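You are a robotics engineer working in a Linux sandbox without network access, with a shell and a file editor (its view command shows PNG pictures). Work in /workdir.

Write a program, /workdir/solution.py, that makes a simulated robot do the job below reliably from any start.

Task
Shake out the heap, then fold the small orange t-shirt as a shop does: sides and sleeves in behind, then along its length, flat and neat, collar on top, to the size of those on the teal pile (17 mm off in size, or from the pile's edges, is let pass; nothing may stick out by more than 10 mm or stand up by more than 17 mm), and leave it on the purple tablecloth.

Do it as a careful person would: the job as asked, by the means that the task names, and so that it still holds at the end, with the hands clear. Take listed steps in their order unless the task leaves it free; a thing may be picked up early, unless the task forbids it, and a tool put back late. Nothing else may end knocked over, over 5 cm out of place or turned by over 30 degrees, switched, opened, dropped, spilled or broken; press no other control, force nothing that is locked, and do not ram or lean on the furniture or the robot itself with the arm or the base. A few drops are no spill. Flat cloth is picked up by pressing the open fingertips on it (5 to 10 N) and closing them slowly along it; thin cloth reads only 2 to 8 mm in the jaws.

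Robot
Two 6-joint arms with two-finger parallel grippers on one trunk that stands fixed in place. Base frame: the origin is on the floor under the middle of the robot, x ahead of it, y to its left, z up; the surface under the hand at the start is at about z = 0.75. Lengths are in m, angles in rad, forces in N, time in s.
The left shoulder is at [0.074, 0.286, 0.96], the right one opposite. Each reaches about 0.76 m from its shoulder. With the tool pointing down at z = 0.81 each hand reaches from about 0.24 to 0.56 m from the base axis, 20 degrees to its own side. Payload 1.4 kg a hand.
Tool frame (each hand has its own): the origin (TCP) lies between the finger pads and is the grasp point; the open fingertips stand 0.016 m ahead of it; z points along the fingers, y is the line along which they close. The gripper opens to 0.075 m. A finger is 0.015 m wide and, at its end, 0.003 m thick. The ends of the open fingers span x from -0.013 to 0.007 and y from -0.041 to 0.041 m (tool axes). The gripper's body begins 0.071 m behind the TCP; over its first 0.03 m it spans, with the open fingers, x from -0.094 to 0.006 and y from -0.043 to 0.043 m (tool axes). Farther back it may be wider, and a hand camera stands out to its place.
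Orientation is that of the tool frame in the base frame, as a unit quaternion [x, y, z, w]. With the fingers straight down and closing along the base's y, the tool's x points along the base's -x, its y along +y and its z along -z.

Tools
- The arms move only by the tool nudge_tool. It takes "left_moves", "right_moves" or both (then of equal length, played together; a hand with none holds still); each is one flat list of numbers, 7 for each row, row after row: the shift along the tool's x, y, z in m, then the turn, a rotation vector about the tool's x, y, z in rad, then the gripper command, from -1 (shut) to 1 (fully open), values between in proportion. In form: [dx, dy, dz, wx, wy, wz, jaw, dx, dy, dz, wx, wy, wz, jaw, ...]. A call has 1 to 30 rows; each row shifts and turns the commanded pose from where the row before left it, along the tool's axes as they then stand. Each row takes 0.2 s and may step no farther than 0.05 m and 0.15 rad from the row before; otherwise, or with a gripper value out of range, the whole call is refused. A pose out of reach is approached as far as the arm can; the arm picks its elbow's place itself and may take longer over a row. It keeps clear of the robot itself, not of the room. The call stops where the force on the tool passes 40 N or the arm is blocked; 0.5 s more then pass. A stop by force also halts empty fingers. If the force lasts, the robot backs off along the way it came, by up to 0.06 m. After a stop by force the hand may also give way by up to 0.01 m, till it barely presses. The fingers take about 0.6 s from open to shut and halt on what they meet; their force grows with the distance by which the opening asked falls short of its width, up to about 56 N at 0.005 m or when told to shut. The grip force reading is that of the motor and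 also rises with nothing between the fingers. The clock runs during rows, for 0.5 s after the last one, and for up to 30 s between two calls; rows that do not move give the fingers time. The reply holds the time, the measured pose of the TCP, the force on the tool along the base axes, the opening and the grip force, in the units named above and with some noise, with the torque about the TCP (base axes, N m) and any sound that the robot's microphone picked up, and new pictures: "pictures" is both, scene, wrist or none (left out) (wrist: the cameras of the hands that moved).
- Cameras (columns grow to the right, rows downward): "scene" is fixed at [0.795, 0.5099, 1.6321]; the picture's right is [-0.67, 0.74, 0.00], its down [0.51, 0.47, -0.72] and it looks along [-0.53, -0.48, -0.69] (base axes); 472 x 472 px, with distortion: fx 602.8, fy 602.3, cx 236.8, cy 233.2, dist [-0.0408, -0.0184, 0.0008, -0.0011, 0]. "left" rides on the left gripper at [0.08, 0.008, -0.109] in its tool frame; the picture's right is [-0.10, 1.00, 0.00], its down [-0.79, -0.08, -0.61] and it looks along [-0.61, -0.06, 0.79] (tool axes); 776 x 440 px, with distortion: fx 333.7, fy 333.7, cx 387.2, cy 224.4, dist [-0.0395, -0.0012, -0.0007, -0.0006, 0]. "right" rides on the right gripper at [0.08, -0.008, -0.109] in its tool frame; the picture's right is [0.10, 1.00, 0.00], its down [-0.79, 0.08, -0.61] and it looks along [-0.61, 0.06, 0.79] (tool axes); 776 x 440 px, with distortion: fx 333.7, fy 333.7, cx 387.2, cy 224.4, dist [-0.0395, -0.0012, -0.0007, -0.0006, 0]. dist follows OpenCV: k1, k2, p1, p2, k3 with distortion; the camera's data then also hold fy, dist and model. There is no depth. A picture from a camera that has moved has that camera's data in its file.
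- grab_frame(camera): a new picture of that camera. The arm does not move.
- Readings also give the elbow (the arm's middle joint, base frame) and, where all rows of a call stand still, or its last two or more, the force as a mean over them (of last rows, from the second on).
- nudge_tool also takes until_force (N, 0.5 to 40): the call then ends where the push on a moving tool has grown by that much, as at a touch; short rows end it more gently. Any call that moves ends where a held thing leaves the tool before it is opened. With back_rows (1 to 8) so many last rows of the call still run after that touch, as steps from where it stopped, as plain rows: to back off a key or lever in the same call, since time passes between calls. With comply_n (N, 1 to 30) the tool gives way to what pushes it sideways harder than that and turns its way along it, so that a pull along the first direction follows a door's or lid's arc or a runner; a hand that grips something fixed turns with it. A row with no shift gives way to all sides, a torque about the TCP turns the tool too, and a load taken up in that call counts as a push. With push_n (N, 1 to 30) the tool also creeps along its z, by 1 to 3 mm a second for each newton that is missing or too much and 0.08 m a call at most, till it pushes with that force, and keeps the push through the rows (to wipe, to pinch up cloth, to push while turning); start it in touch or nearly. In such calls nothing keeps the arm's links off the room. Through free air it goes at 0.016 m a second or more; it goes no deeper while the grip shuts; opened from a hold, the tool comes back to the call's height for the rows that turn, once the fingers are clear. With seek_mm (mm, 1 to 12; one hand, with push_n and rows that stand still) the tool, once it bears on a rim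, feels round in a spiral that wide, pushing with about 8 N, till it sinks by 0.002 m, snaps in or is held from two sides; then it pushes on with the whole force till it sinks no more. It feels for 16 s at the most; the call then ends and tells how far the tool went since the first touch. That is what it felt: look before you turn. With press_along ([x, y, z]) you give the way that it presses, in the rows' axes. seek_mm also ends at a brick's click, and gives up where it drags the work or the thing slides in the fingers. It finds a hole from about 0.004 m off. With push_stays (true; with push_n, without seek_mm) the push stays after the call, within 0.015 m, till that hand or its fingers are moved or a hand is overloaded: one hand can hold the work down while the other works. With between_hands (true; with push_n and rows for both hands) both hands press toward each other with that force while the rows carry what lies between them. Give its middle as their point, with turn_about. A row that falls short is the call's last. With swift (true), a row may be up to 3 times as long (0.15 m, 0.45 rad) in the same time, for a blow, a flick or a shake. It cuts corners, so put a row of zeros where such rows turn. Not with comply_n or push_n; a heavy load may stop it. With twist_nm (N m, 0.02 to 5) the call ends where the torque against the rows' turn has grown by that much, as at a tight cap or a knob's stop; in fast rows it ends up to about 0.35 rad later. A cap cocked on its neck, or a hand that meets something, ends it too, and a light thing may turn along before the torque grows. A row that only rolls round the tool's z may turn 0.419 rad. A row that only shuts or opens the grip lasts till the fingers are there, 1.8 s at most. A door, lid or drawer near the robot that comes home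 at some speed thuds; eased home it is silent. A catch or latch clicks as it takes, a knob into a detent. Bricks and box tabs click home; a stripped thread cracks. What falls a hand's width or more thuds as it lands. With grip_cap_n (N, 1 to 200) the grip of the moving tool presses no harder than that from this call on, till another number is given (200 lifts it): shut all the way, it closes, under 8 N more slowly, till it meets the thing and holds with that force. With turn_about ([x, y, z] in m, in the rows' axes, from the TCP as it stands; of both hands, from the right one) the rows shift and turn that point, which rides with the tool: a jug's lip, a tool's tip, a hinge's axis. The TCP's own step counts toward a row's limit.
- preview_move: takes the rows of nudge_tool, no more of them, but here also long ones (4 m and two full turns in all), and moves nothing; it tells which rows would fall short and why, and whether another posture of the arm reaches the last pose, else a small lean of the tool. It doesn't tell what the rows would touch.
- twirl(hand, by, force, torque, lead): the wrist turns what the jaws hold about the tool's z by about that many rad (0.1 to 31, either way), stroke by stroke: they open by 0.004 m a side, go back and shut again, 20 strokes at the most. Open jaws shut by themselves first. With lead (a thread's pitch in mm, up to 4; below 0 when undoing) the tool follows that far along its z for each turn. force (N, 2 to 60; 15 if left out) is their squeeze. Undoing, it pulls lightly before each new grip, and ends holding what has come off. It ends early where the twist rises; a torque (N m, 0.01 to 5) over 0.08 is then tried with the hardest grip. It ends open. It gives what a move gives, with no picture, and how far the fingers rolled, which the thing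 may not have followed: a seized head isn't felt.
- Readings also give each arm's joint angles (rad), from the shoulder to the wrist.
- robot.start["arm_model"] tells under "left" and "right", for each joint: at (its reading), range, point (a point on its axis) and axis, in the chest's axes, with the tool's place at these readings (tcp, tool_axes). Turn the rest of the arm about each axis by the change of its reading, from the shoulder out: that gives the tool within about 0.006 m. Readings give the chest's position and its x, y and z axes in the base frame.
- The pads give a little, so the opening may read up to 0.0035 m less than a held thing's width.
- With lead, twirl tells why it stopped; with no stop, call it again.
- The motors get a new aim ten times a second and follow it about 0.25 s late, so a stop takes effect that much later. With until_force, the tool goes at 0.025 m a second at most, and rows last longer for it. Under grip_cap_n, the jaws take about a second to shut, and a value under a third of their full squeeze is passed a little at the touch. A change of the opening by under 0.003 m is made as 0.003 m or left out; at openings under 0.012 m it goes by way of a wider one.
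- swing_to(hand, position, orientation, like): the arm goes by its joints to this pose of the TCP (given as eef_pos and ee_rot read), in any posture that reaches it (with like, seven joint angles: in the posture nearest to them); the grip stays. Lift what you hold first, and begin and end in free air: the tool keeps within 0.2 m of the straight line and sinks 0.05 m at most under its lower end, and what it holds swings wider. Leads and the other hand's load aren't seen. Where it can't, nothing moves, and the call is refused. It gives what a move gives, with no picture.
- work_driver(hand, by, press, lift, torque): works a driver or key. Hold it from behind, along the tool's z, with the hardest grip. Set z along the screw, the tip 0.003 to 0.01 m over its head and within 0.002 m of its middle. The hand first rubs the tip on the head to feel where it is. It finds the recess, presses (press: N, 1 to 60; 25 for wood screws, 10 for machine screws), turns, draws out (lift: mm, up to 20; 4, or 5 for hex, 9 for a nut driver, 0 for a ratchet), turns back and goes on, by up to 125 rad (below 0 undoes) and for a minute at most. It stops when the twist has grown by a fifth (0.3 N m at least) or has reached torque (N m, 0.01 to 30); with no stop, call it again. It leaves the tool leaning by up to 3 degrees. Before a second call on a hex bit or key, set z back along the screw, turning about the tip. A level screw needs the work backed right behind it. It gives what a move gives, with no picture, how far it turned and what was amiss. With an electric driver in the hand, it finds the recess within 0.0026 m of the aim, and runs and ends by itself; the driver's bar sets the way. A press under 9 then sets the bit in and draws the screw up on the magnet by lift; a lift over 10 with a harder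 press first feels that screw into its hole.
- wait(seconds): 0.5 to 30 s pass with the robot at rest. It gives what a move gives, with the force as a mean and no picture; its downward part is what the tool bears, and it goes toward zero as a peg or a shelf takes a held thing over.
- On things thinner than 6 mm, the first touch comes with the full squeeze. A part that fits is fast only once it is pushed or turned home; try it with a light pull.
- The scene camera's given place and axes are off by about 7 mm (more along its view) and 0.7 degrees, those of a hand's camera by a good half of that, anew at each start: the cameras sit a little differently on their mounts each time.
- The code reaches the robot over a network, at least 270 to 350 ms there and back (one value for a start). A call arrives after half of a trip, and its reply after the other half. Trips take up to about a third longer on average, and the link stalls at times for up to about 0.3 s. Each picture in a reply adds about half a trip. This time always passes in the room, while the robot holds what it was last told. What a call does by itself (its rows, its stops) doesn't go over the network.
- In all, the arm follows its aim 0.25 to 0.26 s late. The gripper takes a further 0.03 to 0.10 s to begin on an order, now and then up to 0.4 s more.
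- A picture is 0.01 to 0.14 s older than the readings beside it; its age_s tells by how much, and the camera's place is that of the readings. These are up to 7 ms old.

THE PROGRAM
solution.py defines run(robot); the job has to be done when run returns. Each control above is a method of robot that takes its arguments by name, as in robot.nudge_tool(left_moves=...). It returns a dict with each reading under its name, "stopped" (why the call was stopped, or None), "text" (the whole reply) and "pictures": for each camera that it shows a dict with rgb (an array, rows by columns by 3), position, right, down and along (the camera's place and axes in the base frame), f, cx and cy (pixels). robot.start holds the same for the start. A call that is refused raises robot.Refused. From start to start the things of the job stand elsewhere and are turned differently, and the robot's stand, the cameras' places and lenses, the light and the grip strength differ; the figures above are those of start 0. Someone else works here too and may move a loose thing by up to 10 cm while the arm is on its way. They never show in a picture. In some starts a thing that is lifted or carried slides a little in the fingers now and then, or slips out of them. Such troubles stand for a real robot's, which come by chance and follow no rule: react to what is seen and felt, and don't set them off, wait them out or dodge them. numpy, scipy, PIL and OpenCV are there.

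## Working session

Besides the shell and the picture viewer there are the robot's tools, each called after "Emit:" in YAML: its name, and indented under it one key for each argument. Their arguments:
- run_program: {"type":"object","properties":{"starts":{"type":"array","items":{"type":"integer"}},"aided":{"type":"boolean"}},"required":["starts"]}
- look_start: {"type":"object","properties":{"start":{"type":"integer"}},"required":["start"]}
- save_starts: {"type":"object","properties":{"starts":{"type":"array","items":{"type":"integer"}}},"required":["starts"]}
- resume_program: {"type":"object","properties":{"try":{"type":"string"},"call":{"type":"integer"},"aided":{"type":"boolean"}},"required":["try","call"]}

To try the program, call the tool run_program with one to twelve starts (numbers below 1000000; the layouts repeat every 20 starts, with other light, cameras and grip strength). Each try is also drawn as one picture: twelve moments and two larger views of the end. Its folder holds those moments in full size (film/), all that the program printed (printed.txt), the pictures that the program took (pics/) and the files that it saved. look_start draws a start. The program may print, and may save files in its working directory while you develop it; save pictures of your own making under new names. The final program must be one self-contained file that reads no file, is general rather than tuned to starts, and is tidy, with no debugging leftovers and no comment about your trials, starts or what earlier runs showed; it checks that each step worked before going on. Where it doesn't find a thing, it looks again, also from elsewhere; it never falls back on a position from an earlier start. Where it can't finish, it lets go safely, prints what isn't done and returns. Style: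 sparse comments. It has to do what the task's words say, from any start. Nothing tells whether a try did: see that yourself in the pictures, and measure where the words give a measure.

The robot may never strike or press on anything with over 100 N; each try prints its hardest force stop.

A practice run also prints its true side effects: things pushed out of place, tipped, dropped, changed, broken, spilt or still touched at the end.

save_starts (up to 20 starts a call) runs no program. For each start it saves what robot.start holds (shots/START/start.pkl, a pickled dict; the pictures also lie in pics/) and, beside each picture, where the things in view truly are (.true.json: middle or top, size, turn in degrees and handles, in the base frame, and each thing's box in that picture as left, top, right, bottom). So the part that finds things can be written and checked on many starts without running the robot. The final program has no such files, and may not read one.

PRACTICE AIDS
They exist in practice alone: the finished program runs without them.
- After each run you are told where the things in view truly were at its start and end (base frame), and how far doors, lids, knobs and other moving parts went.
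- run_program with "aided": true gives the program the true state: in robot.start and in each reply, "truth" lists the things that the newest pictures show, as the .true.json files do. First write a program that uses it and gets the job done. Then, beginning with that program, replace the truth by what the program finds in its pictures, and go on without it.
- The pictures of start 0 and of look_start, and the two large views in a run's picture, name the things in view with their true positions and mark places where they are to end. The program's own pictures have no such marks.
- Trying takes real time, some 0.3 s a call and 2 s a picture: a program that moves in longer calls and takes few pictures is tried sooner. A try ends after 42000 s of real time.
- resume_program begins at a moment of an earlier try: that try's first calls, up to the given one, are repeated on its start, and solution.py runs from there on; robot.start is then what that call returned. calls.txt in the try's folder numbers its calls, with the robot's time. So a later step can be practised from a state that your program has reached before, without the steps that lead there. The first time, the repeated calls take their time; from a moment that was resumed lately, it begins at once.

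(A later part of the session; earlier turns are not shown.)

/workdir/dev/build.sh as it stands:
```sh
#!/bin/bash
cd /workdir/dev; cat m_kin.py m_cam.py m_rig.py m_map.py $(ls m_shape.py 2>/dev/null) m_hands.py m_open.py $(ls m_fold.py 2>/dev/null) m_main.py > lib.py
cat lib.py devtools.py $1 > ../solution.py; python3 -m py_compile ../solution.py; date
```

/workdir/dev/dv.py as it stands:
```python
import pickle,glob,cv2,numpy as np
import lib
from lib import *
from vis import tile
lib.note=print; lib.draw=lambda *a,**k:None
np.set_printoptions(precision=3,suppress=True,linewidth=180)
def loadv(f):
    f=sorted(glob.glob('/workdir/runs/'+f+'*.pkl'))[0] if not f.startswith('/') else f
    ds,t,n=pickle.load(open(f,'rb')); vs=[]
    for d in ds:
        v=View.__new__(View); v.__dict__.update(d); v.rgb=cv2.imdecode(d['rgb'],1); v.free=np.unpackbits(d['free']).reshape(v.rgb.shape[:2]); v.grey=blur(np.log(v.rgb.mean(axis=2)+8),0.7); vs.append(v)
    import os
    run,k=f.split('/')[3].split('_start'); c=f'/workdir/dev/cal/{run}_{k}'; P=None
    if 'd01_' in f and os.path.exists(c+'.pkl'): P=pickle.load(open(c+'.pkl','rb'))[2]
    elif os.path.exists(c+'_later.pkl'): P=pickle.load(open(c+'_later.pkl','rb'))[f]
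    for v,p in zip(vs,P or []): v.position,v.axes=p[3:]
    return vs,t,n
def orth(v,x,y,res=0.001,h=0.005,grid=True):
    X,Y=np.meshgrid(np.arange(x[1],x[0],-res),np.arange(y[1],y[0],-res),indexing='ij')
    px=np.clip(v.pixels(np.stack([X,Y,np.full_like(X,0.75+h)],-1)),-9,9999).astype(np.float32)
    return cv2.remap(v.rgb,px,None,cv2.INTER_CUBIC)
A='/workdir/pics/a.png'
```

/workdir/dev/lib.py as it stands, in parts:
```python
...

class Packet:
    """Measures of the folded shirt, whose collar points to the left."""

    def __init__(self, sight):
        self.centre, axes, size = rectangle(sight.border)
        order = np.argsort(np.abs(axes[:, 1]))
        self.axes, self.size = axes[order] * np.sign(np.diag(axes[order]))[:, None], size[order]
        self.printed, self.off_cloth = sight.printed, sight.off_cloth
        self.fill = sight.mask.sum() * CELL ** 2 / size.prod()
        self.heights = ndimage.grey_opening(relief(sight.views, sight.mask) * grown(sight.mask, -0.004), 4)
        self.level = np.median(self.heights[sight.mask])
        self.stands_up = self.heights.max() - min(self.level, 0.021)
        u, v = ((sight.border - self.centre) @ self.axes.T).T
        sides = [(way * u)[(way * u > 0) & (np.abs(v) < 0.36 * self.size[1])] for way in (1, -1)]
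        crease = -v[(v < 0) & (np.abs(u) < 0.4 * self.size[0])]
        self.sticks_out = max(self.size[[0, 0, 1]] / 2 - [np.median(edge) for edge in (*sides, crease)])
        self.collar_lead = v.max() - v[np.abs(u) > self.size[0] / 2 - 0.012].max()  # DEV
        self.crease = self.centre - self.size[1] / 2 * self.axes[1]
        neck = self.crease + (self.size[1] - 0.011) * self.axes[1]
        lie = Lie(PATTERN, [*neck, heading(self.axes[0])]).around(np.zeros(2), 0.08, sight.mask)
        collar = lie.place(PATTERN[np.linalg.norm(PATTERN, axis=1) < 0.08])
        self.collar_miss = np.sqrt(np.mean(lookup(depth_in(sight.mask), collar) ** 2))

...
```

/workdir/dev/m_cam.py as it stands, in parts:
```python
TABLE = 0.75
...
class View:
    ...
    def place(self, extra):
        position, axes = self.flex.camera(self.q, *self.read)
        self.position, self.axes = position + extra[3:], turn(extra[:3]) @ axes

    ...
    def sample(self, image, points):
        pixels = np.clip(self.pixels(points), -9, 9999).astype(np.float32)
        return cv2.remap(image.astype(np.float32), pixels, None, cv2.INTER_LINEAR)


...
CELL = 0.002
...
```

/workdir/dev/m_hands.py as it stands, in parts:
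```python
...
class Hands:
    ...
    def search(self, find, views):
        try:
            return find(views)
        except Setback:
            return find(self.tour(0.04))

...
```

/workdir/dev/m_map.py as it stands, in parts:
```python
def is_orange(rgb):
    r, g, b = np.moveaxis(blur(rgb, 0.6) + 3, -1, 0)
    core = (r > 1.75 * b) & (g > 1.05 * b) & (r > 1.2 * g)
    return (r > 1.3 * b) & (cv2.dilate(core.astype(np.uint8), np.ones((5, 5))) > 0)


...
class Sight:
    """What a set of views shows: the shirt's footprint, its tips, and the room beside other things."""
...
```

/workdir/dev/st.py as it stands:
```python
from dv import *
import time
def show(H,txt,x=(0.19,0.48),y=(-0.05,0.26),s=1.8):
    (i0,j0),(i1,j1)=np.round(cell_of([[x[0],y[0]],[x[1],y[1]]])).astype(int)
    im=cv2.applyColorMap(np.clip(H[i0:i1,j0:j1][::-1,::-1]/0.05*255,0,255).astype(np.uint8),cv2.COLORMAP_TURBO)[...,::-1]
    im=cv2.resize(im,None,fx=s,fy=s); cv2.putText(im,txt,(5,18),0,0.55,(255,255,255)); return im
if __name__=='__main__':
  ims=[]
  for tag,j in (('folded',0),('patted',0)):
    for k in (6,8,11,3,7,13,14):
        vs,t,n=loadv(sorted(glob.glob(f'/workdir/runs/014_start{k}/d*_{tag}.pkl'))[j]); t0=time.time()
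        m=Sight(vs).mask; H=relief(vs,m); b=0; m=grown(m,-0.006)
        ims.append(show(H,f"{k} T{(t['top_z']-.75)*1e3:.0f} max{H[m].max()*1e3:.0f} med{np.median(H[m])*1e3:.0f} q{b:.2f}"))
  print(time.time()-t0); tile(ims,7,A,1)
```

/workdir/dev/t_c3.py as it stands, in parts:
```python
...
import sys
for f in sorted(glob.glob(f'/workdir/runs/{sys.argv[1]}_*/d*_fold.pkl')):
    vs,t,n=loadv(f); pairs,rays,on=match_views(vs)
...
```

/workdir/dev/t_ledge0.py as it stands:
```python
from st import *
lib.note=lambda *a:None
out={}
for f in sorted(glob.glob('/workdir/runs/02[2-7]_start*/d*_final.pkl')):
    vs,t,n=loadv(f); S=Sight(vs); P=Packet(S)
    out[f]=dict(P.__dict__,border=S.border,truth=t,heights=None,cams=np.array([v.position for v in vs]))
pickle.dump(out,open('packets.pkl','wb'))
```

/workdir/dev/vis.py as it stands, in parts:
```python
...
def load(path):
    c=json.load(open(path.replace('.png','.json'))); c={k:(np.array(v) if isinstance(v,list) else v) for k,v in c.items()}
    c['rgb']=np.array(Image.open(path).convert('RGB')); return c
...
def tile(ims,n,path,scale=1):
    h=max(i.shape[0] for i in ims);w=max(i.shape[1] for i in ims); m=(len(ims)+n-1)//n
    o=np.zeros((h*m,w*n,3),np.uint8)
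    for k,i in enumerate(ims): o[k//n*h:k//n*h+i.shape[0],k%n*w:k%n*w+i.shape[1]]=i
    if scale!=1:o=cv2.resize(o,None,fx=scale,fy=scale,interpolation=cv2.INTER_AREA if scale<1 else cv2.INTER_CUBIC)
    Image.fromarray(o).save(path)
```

View /workdir/pics/a.png

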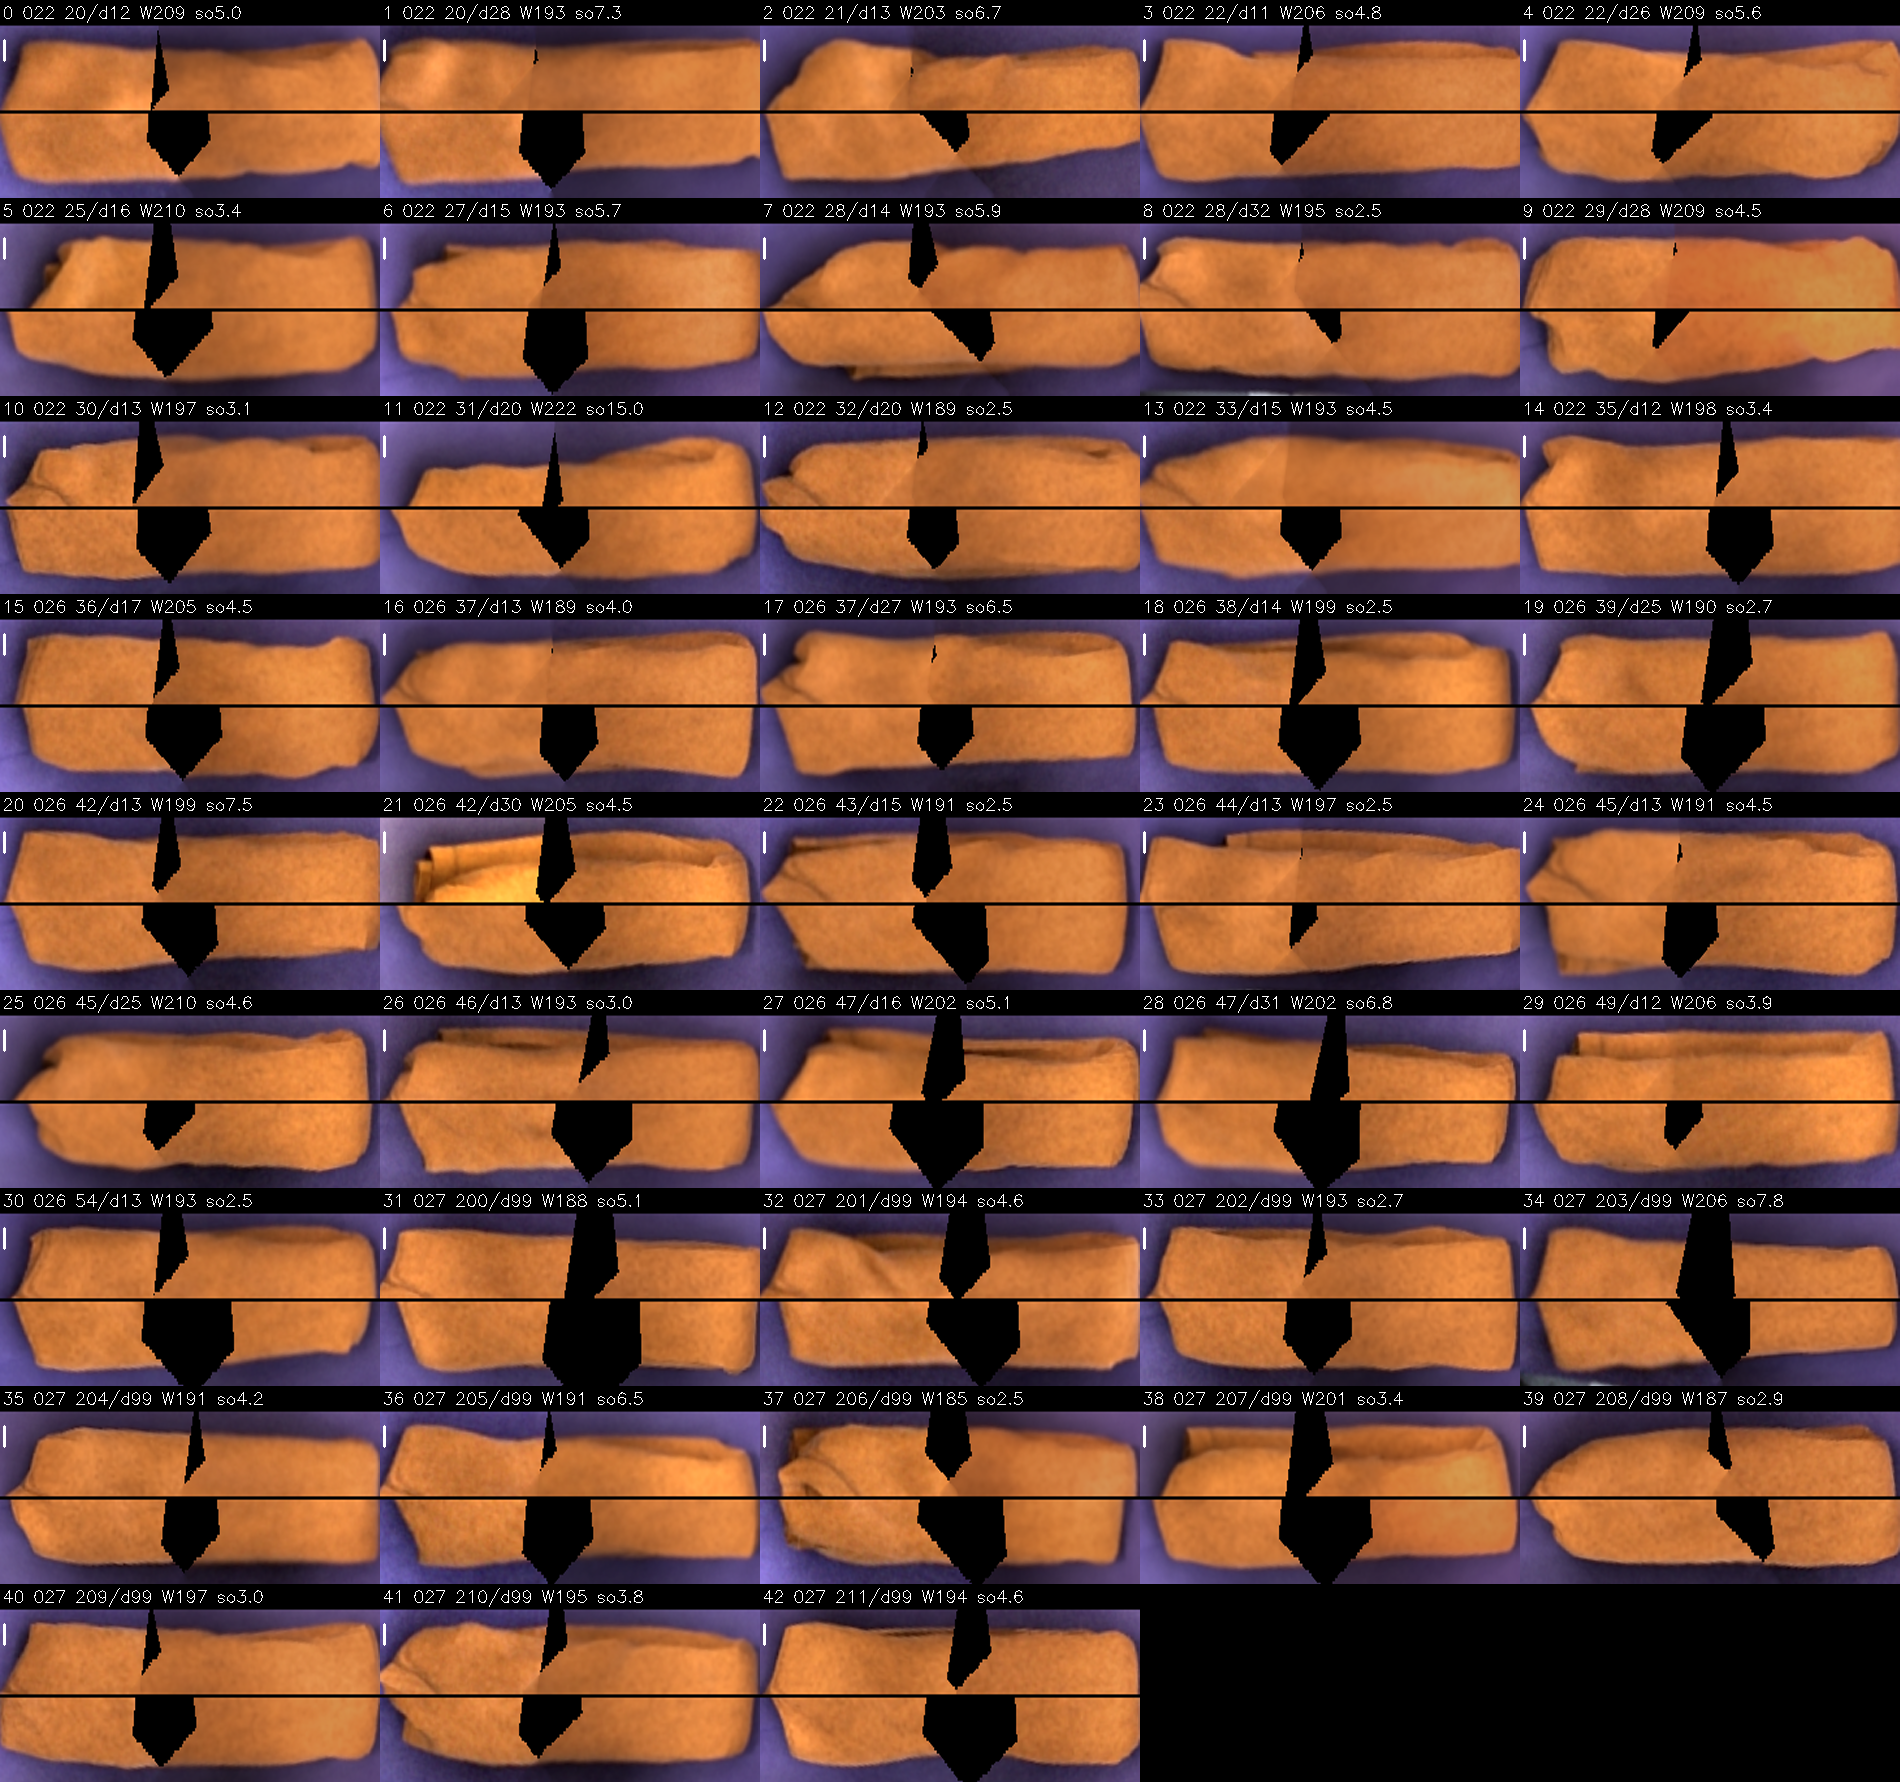

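```bash
cd /workdir/dev; cat > t_ledge2.py <<'PY'
from st import *
import sys
D=pickle.load(open('packets.pkl','rb')); ims=[]; res={}
def steps_of(views, rim, inward):
    depths=np.arange(0,0.03,0.001); xy=rim+depths[:,None,None]*inward
    points=np.dstack([xy,np.full(xy.shape[:2],TABLE+0.02)]); total=count=0
    for v in sorted(views,key=lambda v:v.position[:2]@inward)[:2]:
        valid=v.sample(cv2.erode(v.free*is_orange(v.rgb),np.ones((5,5))),points)>0.99
        total=total+np.gradient(v.sample(v.grey,points),axis=0)*valid; count=count+valid
    s=lambda x:ndimage.gaussian_filter(np.float32(x),(0.8,5))
    return s(total)/np.maximum(s(count),0.6)
for k,(f,P) in enumerate(D.items()):
    vs,_,_=loadv(f); rows=[]; u,v=((P['border']-P['centre'])@P['axes'].T).T; L=[]
    for way in (1,-1):
        a=np.arange(0.07,-0.095,-0.002); e=np.array([np.max(way*u[np.abs(v-x)<0.01]) for x in a]); e=ndimage.gaussian_filter1d(e,5)
        rim=P['centre']+np.c_[way*e,a]@P['axes']; st=steps_of(vs[2:],rim,-way*P['axes'][0])
        rows.append(cv2.applyColorMap(np.clip(st/0.06*255,0,255).astype(np.uint8),cv2.COLORMAP_TURBO)[::way,:,::-1]); L.append(st)
    res[f]=L
    im=np.vstack([np.zeros((8,len(a),3),np.uint8),rows[0],np.full((1,len(a),3),255,np.uint8),rows[1]])
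    im=cv2.resize(im,None,fx=4,fy=3,interpolation=cv2.INTER_NEAREST); im[24+31,::6]=255; im[:,-3:]=0
    cv2.putText(im,'%d %s'%(k,f[14:].replace('_start',' ').replace('_final.pkl','')),(2,18),0,0.55,(255,255,255)); ims.append(im)
tile(ims,6,A,1); pickle.dump(res,open('steps.pkl','wb'))
PY
python3 t_ledge2.py
```

```text
(no output)
```

View /workdir/pics/a.png

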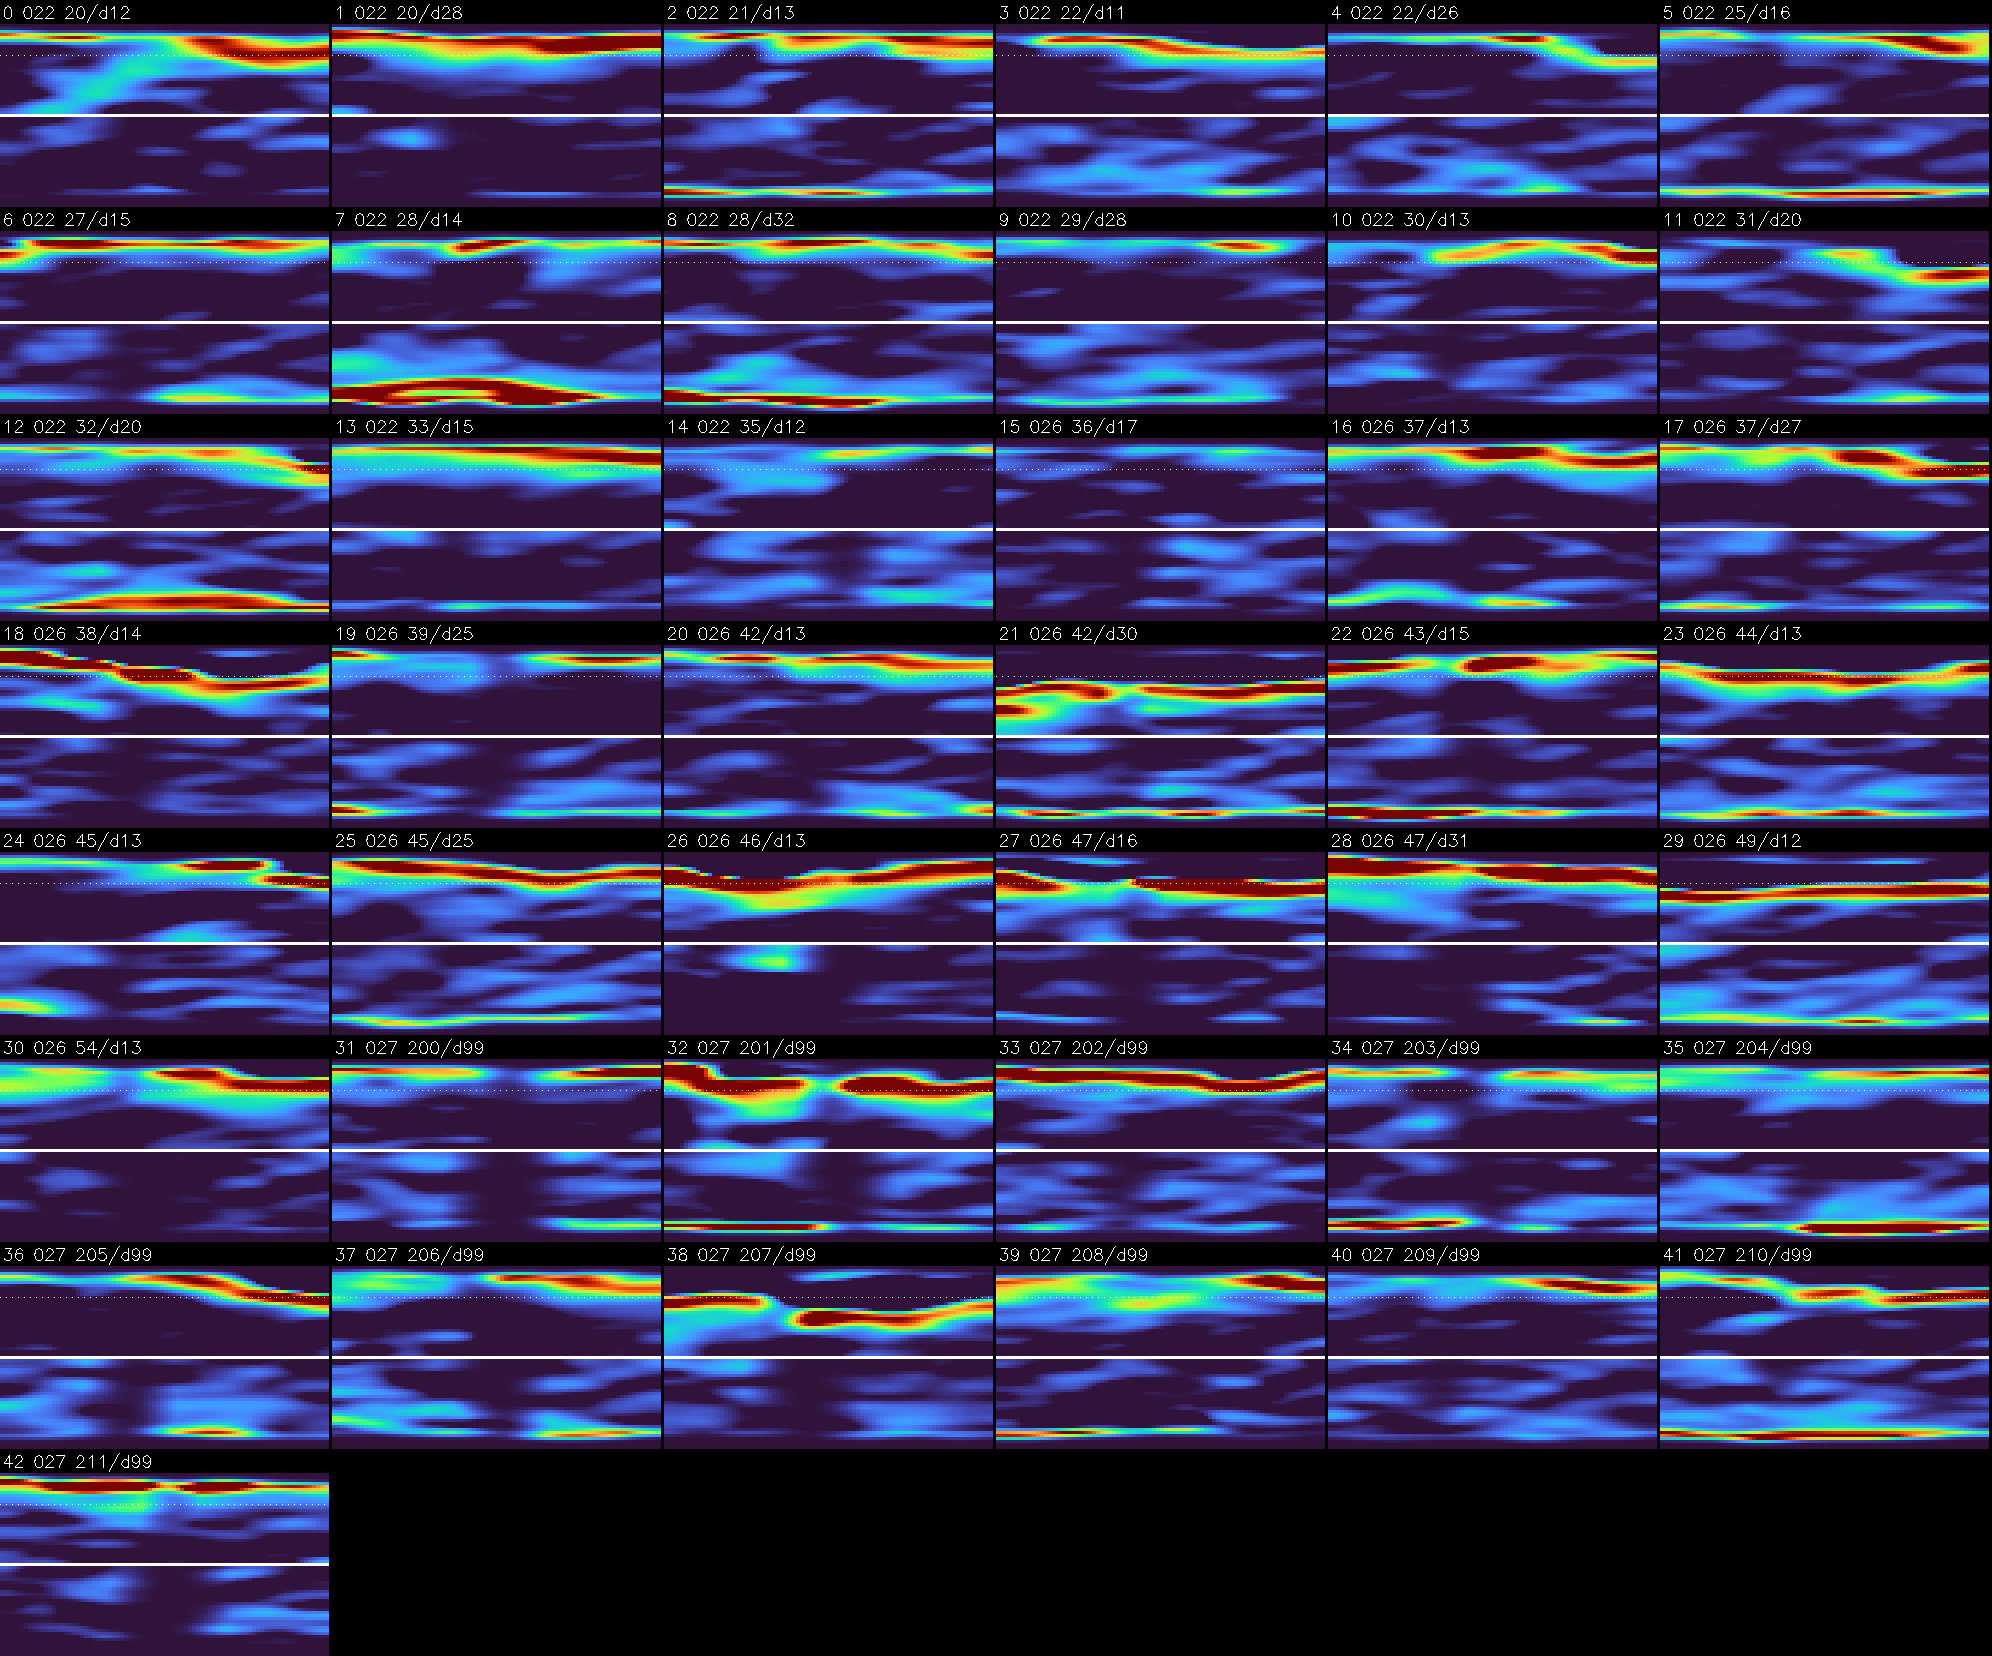

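```bash
cd /workdir/dev; cat > t_ledge3.py <<'PY'
from st import *
import sys,os,re
lib.note=lambda *a:None
src=open('t_ledge2.py').read(); exec(src[src.index('def steps_of'):src.index('for k,')])
D=pickle.load(open('packets.pkl','rb')); S=np.array([0.025,0.05,0.08,0.11,0.14,0.17]); R={}
def measure(f,C,ax):
    vs,_,_=loadv(f); s=Sight(vs); u,v=((s.border-C)@ax.T).T
    return vs,u,v
def edge(u,v,way,at_): return np.array([way*np.max(way*u[np.abs(v-x)<0.004],initial=-1) for x in at_])
for k,(f,P) in enumerate(D.items()):
    if '027_' in f: continue
    d=os.path.dirname(f); n=int(re.search(r'd(\d+)_final',f)[1]); g=max(x for x in glob.glob(d+'/d*_fold.pkl') if int(re.search(r'/d(\d+)_',x)[1])<n)
    first=glob.glob(d+'/d%02d_packet.pkl'%(int(re.search(r'/d(\d+)_',g)[1])+1))[0]
    C,ax=P['crease'],P['axes']; _,u,v=measure(g,C,ax); o={}
    c=(v.min()+P['size'][1])   # the crease's place in the strip
    o['low']=np.array([edge(u,v,w,S) for w in (1,-1)]); o['up']=np.array([edge(u,v,w,c-S) for w in (1,-1)])
    for name,h in (('first',first),('last',f)):
        vs,u,v=measure(h,C,ax); o[name]=np.array([edge(u,v,w,S) for w in (1,-1)])
        a=np.arange(0.02,0.186,0.002); e=ndimage.gaussian_filter1d(np.array([np.max(u[np.abs(v-x)<0.01],initial=0) for x in a]),5)
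        st=steps_of(vs[2:],C+np.c_[e,a]@ax,-ax[0]); o[name+'_l']=np.interp(S,a,np.where(st.max(0)>0.03,st.argmax(0),3))/1000
    R[k]=o; print(k,f[14:27],'ledge first',(o['first_l']*1000).round(),'last',(o['last_l']*1000).round(),'near move',((o['last'][1]-o['low'][1])*1000).round(),'W up-low',((o['up'][0]-o['up'][1]-o['low'][0]+o['low'][1])*1000).round())
m=lambda fn:(np.median([fn(o) for o in R.values()],axis=0)*1000).round(1)
for key in ('low','up','first','last','first_l','last_l'): print(key,m(lambda o:o[key]))
print('first-low',m(lambda o:o['first']-o['low']),'\nlast-low',m(lambda o:o['last']-o['low']),'\nup-low',m(lambda o:o['up']-o['low']))
PY
OMP_NUM_THREADS=1 python3 t_ledge3.py
```

```text
0 022_start20/d ledge first [8. 9. 8. 3. 4. 4.] last [ 8. 10.  9.  4.  4.  4.] near move [ -6.  -8.  -6. -12. -16. -18.] W up-low [ 2.  2. -0.  4. 14. 22.]
1 022_start20/d ledge first [4. 5. 7. 7. 4. 2.] last [4. 5. 7. 5. 5. 4.] near move [  0.  -4.  -6.  -6.  -8. -18.] W up-low [ 0.  2.  6.  6.  8. 20.]
2 022_start21/d ledge first [4. 4. 7. 3. 3. 3.] last [5. 6. 4. 4. 3. 4.] near move [ -2.  -2.  -4.  -4.  -4. -10.] W up-low [ 2.  4.  4.  6. 14. 22.]
3 022_start22/d ledge first [ 7. 10.  9.  8.  4.  4.] last [7. 9. 9. 8. 5. 5.] near move [ -6.  -8.  -8. -10. -12. -16.] W up-low [ 2. 10.  4.  6. 14. 20.]
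4 022_start22/d ledge first [15.  3.  7.  5.  3.  4.] last [ 3. 12.  5.  4.  3.  3.] near move [ -4. -10.  -8. -10.  -9. -10.] W up-low [-4. -2. -4.  0.  5.  6.]
5 022_start25/d ledge first [6. 7. 5. 4. 4. 4.] last [3. 7. 4. 4. 3. 3.] near move [-12. -12. -14. -16. -18. -20.] W up-low [ 4.  6.  6. 12. 16. 28.]
6 022_start27/d ledge first [ 4.  4.  5.  4.  3. 10.] last [3. 4. 4. 4. 4. 4.] near move [-0. -4. -4. -2. -4. -4.] W up-low [0. 2. 0. 0. 2. 4.]
7 022_start28/d ledge first [3. 5. 3. 3. 3. 3.] last [3. 3. 4. 3. 3. 4.] near move [-8. -4. -4. -4. -6. -8.] W up-low [ 6.  6.  6.  6. 13. 16.]
8 022_start28/d ledge first [2. 3. 4. 3. 3. 3.] last [7. 5. 4. 3. 4. 4.] near move [-12. -10. -12. -12. -14. -22.] W up-low [ 6.  6.  6.  8. 10. 26.]
9 022_start29/d ledge first [ 5.  9. 10.  3.  3.  3.] last [3. 3. 4. 3. 3. 3.] near move [ -6. -10. -12. -12. -12. -10.] W up-low [ 0.  0.  4.  4.  4. 12.]
10 022_start30/d ledge first [10. 13. 12.  3.  3.  3.] last [8. 7. 4. 6. 3. 3.] near move [ -8.  -8.  -6.  -6.  -6. -12.] W up-low [-0. -2. -0.  2.  2. 10.]
11 022_start31/d ledge first [ 3. 12. 10.  3.  3.  3.] last [14. 14.  3.  3.  3.  3.] near move [ -6. -12. -16. -14. -14. -16.] W up-low [ 4. 12. 12.  8.  8.  8.]
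12 022_start32/d ledge first [6. 7. 6. 3. 4. 4.] last [9. 8. 4. 4. 3. 3.] near move [ -2.  -2.  -4.  -6.  -8. -10.] W up-low [ 0.  4.  0.  2.  6. 12.]
13 022_start33/d ledge first [7. 6. 7. 8. 7. 4.] last [7. 6. 5. 3. 3. 3.] near move [-4. -4. -2. -2. -2. -4.] W up-low [-2. -2. -8. -6. -6. -4.]
14 022_start35/d ledge first [3. 4. 3. 3. 3. 3.] last [4. 3. 3. 5. 3. 3.] near move [ -6. -10. -12. -10.  -8. -14.] W up-low [-2.  4.  6.  6.  6. 14.]
15 026_start36/d ledge first [3. 4. 3. 3. 3. 3.] last [3. 3. 3. 3. 3. 3.] near move [-12. -16. -12. -10.  -6.  -6.] W up-low [4. 6. 2. 0. 0. 6.]
16 026_start37/d ledge first [7. 7. 6. 6. 3. 3.] last [7. 8. 4. 4. 4. 4.] near move [-6. -2. -2.  0. -2. -2.] W up-low [-0. -2. -2. -8. -6. -8.]
17 026_start37/d ledge first [ 7.  8.  9.  7.  3. 24.] last [10. 11.  6.  3.  4.  3.] near move [  0.  -2.  -4.  -8. -10. -10.] W up-low [-2. -4.  0.  2.  8.  8.]
18 026_start38/d ledge first [14. 16. 16. 14. 12.  3.] last [12. 13. 13.  9.  6.  4.] near move [ -8. -12. -10. -12. -14. -12.] W up-low [2. 2. 2. 6. 8. 6.]
19 026_start39/d ledge first [ 4.  4.  4.  3.  3. 29.] last [4. 4. 4. 3. 3. 3.] near move [ -2.  -4.  -2.  -4.  -6. -10.] W up-low [ 4.  2.  0.  6.  6. 14.]
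20 026_start42/d ledge first [4. 6. 6. 5. 3. 3.] last [6. 6. 4. 4. 4. 3.] near move [ -2.  -4.  -4.  -8. -10. -20.] W up-low [ 2. -0.  0.  4.  8. 16.]
21 026_start42/d ledge first [11. 18. 20.  3.  3. 16.] last [14. 14. 15. 14. 14. 15.] near move [-12. -14. -16. -18. -16. -14.] W up-low [-2.  0.  0. -2. -2. -4.]
22 026_start43/d ledge first [ 6. 14. 14. 16. 16.  3.] last [3. 3. 5. 7. 6. 7.] near move [-8. -8. -6. -8. -8. -6.] W up-low [  2.   2.   0.  -2.   0. -10.]
23 026_start44/d ledge first [ 6.  9. 11. 13. 13. 19.] last [ 6. 10. 11. 10. 10.  9.] near move [-12. -10. -12. -16. -16. -22.] W up-low [ 0. -2.  0.  2.  0. 10.]
24 026_start45/d ledge first [12. 12. 10.  3.  3. 26.] last [10.  9.  4.  3.  3.  3.] near move [-10.  -8.  -8.  -4.  -4.  -6.] W up-low [ 4.  0.  2. -2. -2. -4.]
25 026_start45/d ledge first [ 6.  6.  8.  9. 10.  3.] last [6. 8. 9. 7. 5. 3.] near move [-12. -14. -14. -14. -18. -18.] W up-low [4. 4. 4. 6. 6. 8.]
26 026_start46/d ledge first [ 9.  8. 10.  9. 24.  3.] last [ 4.  5.  8.  9. 10.  9.] near move [-4. -4. -4. -6. -8. -6.] W up-low [ 0. -4. -2.  6.  6.  8.]
27 026_start47/d ledge first [11. 10. 10. 12.  3.  2.] last [12. 12. 10. 10.  3. 10.] near move [ -8. -10. -12. -18. -20. -22.] W up-low [ 0. -2.  0.  4.  4.  8.]
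28 026_start47/d ledge first [ 6.  8.  7.  8. 10. 10.] last [8. 7. 6. 5. 4. 3.] near move [ -6. -10. -16. -20. -22. -21.] W up-low [ 2.  4.  8. 10.  8.  9.]
29 026_start49/d ledge first [10. 10. 11. 13. 17. 17.] last [12. 12. 12. 13. 14. 14.] near move [-6. -6. -6. -6. -8. -8.] W up-low [ -2.  -0.  -4.  -4. -10.  -6.]
30 026_start54/d ledge first [7. 9. 5. 3. 4. 3.] last [8. 8. 4. 4. 4. 3.] near move [ -2.  -4.  -8. -10.  -8.  -8.] W up-low [ 2.  4.  8. 12. 14. 10.]
low [[ 90.2  91.3  92.   91.7  90.   88. ]
 [-87.  -87.  -87.3 -87.8 -87.  -85.9]]
up [[ 92.   94.   94.   96.   96.   96. ]
 [-87.  -86.8 -85.  -85.  -85.  -84. ]]
first [[ 95.   95.7  96.   94.5  93.5  93.1]
 [-93.  -94.7 -93.4 -95.  -95.1 -94. ]]
last [[ 96.   96.   96.   95.4  95.5  95.5]
 [-94.5 -95.  -94.  -95.6 -97.1 -97.4]]
first_l [6. 8. 7. 4. 3. 3.]
last_l [6.5 7.  4.  4.  4.  3. ]
first-low [[ 4.   4.4  4.   3.5  4.   6. ]
 [-6.  -6.  -6.  -6.  -7.9 -8. ]] 
last-low [[  4.    4.    4.    6.    6.    8. ]
 [ -6.   -8.   -7.9  -9.8  -8.  -10.2]] 
up-low [[2.  2.6 4.  5.2 6.  8.7]
 [0.  2.  2.  2.6 2.  2. ]]
```

```bash
cd /workdir/dev; python3 - <<'PY'
def sub(f,a,b):
    s=open(f).read(); assert s.count(a)==1,(f,a,s.count(a)); open(f,'w').write(s.replace(a,b))
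sub('m_fold.py','''class Packet:
''','''def ledge(views, rim, inward):
    """How far a lower layer shows along this rim; the upper layer's edge is a step from shade to light."""
    depths = np.arange(0, 0.03, 0.001)
    points = np.dstack([rim + depths[:, None, None] * inward, np.full((len(depths), len(rim)), TABLE + 0.02)])
    sums = 0
    for view in sorted(views, key=lambda view: view.position[:2] @ inward)[:2]:
        valid = view.sample(cv2.erode(view.free * is_orange(view.rgb), np.ones((5, 5))), points) > 0.99
        sums = sums + np.array([np.gradient(view.sample(view.grey, points), axis=0) * valid, valid])
    total, count = ndimage.gaussian_filter(sums, (0, 0.8, 5))
    steps = total / np.maximum(count, 0.6)
    return ndimage.median_filter(depths[steps.argmax(axis=0)] * (steps.max(axis=0) > 0.035), 15).max() - 0.002


class Packet:
''')
sub('m_fold.py','''        self.collar_lead = v.max()''','''        self.ledge, along = 0, CELL * np.arange(-47, 35)
        for way in (1, -1):
            rim = [np.max(way * u, where=np.abs(v - a) < 0.01, initial=0) for a in along]
            rim = self.centre + np.c_[way * ndimage.gaussian_filter1d(rim, 5), along] @ self.axes
            self.ledge = max(self.ledge, ledge(sight.views[2:], rim, -way * self.axes[0]))
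        self.collar_lead = v.max()''')
sub('m_fold.py','''        collar = lie.place(''','''        self.off_centre = abs((lie.values[:2] - self.centre) @ self.axes[0])
        collar = lie.place(''')
PY
cat m_kin.py m_cam.py m_rig.py m_map.py m_shape.py m_hands.py m_open.py m_fold.py m_main.py > lib.py
OMP_NUM_THREADS=1 python3 t_ledge0.py; cat > t_ledge4.py <<'PY'
from st import *
D=pickle.load(open('packets.pkl','rb'))
for k,(f,P) in enumerate(D.items()):
    t=P['truth']; x=''
    if t:
        hem=(np.array(t['own_corners'])[:2,:2]-t['neck'][:2])@P['axes'][1]; c=np.array(t['corners'])[:,:2]
        x='hem-neck %s neck off %.0f'%((hem*1000).round(),1000*(t['neck'][:2]-P['centre'])@P['axes'][0])
    print('%2d %-14s W%.0f L%.0f so%4.1f up%4.1f ledge%3.0f off%3.0f lead%3.0f miss%4.1f fill%.3f'%(k,f[14:].split('/')[0],*1000*np.r_[P['size'],P['sticks_out'],P['stands_up'],P['ledge'],P['off_centre'],P['collar_lead'],P['collar_miss']],P['fill']),x)
PY
python3 t_ledge4.py
```

```text
 0 022_start20    W209 L245 so 5.0 up 6.0 ledge  8 off  1 lead 18 miss 2.4 fill0.906 hem-neck [-51. -57.] neck off 10
 1 022_start20    W193 L254 so 7.3 up10.0 ledge  5 off  6 lead 22 miss 1.9 fill0.902 hem-neck [-66. -68.] neck off 17
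 2 022_start21    W203 L244 so 6.7 up 9.0 ledge  4 off  2 lead 22 miss 1.1 fill0.873 hem-neck [-54. -54.] neck off -7
 3 022_start22    W206 L256 so 4.8 up10.0 ledge  8 off  1 lead 25 miss 1.2 fill0.896 hem-neck [-69. -76.] neck off 7
 4 022_start22    W209 L245 so 5.6 up10.0 ledge 10 off  2 lead 27 miss 1.4 fill0.889 hem-neck [-45. -61.] neck off 2
 5 022_start25    W210 L234 so 3.4 up 7.0 ledge  5 off  2 lead 21 miss 2.2 fill0.889 hem-neck [-33. -26.] neck off 2
 6 022_start27    W193 L238 so 5.7 up 7.0 ledge  5 off 11 lead 24 miss 2.0 fill0.870 hem-neck [-30. -22.] neck off 24
 7 022_start28    W193 L243 so 5.9 up 9.0 ledge  7 off  1 lead 32 miss 2.6 fill0.869 hem-neck [-42. -46.] neck off -2
 8 022_start28    W195 L247 so 2.5 up13.0 ledge  5 off 16 lead 20 miss 1.7 fill0.915 hem-neck [-61. -65.] neck off 1
 9 022_start29    W209 L251 so 4.5 up10.0 ledge  2 off  3 lead 28 miss 2.0 fill0.883 hem-neck [-54. -65.] neck off -2
10 022_start30    W197 L240 so 3.1 up 9.0 ledge  6 off 19 lead 20 miss 1.2 fill0.888 hem-neck [-39. -40.] neck off 23
11 022_start31    W222 L236 so15.0 up 9.0 ledge 12 off  1 lead 30 miss 2.3 fill0.857 hem-neck [-37. -36.] neck off 9
12 022_start32    W189 L245 so 2.5 up 7.0 ledge  8 off 16 lead 34 miss 1.4 fill0.896 hem-neck [-83. -46.] neck off 17
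13 022_start33    W193 L245 so 4.5 up 9.0 ledge  4 off 16 lead 22 miss 2.1 fill0.893 hem-neck [-44. -39.] neck off 14
14 022_start35    W198 L250 so 3.4 up 9.0 ledge  2 off  4 lead 24 miss 2.5 fill0.912 hem-neck [-60. -59.] neck off 16
15 026_start36    W205 L229 so 4.5 up 9.0 ledge  0 off  0 lead 20 miss 3.4 fill0.911 hem-neck [-35. -41.] neck off 9
16 026_start37    W189 L229 so 4.0 up 7.0 ledge  6 off 12 lead 25 miss 1.8 fill0.896 hem-neck [-15. -19.] neck off 15
17 026_start37    W193 L223 so 6.5 up 7.0 ledge  9 off 11 lead 20 miss 1.7 fill0.912 hem-neck [-24. -26.] neck off 13
18 026_start38    W199 L223 so 2.5 up 9.0 ledge 11 off 15 lead 16 miss 2.9 fill0.921 hem-neck [-26. -30.] neck off 18
19 026_start39    W190 L230 so 2.7 up 9.0 ledge  3 off  4 lead 26 miss 1.8 fill0.912 hem-neck [-30. -32.] neck off 9
20 026_start42    W199 L236 so 7.5 up 9.0 ledge  4 off  4 lead 18 miss 2.0 fill0.902 hem-neck [-38. -47.] neck off 7
21 026_start42    W205 L227 so 4.5 up 9.0 ledge 13 off  4 lead 30 miss 2.1 fill0.881 hem-neck [ -8. -19.] neck off 2
22 026_start43    W191 L223 so 2.5 up 9.0 ledge  5 off 15 lead 18 miss 1.5 fill0.924 hem-neck [-13.  -8.] neck off 6
23 026_start44    W197 L243 so 2.5 up 7.0 ledge  9 off  1 lead 16 miss 1.6 fill0.904 hem-neck [-42. -54.] neck off -4
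24 026_start45    W191 L227 so 4.5 up 9.0 ledge  8 off 16 lead 22 miss 1.5 fill0.911 hem-neck [-14. -16.] neck off 22
25 026_start45    W210 L227 so 4.6 up10.0 ledge  7 off  7 lead 32 miss 1.5 fill0.888 hem-neck [-21. -32.] neck off 16
26 026_start46    W193 L230 so 3.0 up 9.0 ledge  8 off  5 lead 24 miss 1.8 fill0.906 hem-neck [-16. -34.] neck off 2
27 026_start47    W202 L230 so 5.1 up 8.0 ledge 10 off  1 lead 26 miss 1.1 fill0.900 hem-neck [-17. -34.] neck off 15
28 026_start47    W202 L224 so 6.8 up 9.0 ledge  6 off  1 lead 20 miss 2.0 fill0.899 hem-neck [-11. -27.] neck off 7
29 026_start49    W206 L229 so 3.9 up 8.0 ledge 12 off  1 lead 25 miss 1.1 fill0.908 hem-neck [-22. -31.] neck off 3
30 026_start54    W193 L225 so 2.5 up 9.0 ledge  6 off  5 lead 20 miss 1.8 fill0.914 hem-neck [-12. -28.] neck off 24
31 027_start200   W188 L234 so 5.1 up 7.0 ledge  2 off 10 lead 16 miss 1.4 fill0.905 
32 027_start201   W194 L235 so 4.6 up10.0 ledge  8 off  9 lead 21 miss 3.3 fill0.906 
33 027_start202   W193 L229 so 2.7 up 7.0 ledge  7 off  7 lead 19 miss 1.8 fill0.912 
34 027_start203   W206 L231 so 7.8 up 6.0 ledge  4 off  3 lead 20 miss 1.1 fill0.887 
35 027_start204   W191 L229 so 4.2 up 9.0 ledge  3 off  9 lead 23 miss 1.8 fill0.909 
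36 027_start205   W191 L231 so 6.5 up 7.0 ledge  9 off  9 lead 16 miss 1.6 fill0.892 
37 027_start206   W185 L223 so 2.5 up 9.0 ledge  5 off 22 lead 18 miss 2.9 fill0.911 
38 027_start207   W201 L228 so 3.4 up 9.0 ledge 15 off  1 lead 19 miss 1.4 fill0.905 
39 027_start208   W187 L233 so 2.9 up 9.0 ledge  4 off  4 lead 33 miss 1.7 fill0.889 
40 027_start209   W197 L236 so 3.0 up 7.0 ledge  5 off 14 lead 11 miss 2.7 fill0.922 
41 027_start210   W195 L234 so 3.8 up 9.0 ledge  9 off 21 lead 20 miss 1.9 fill0.905 
42 027_start211   W194 L236 so 4.6 up 9.0 ledge  2 off  3 lead 20 miss 1.9 fill0.899 
```

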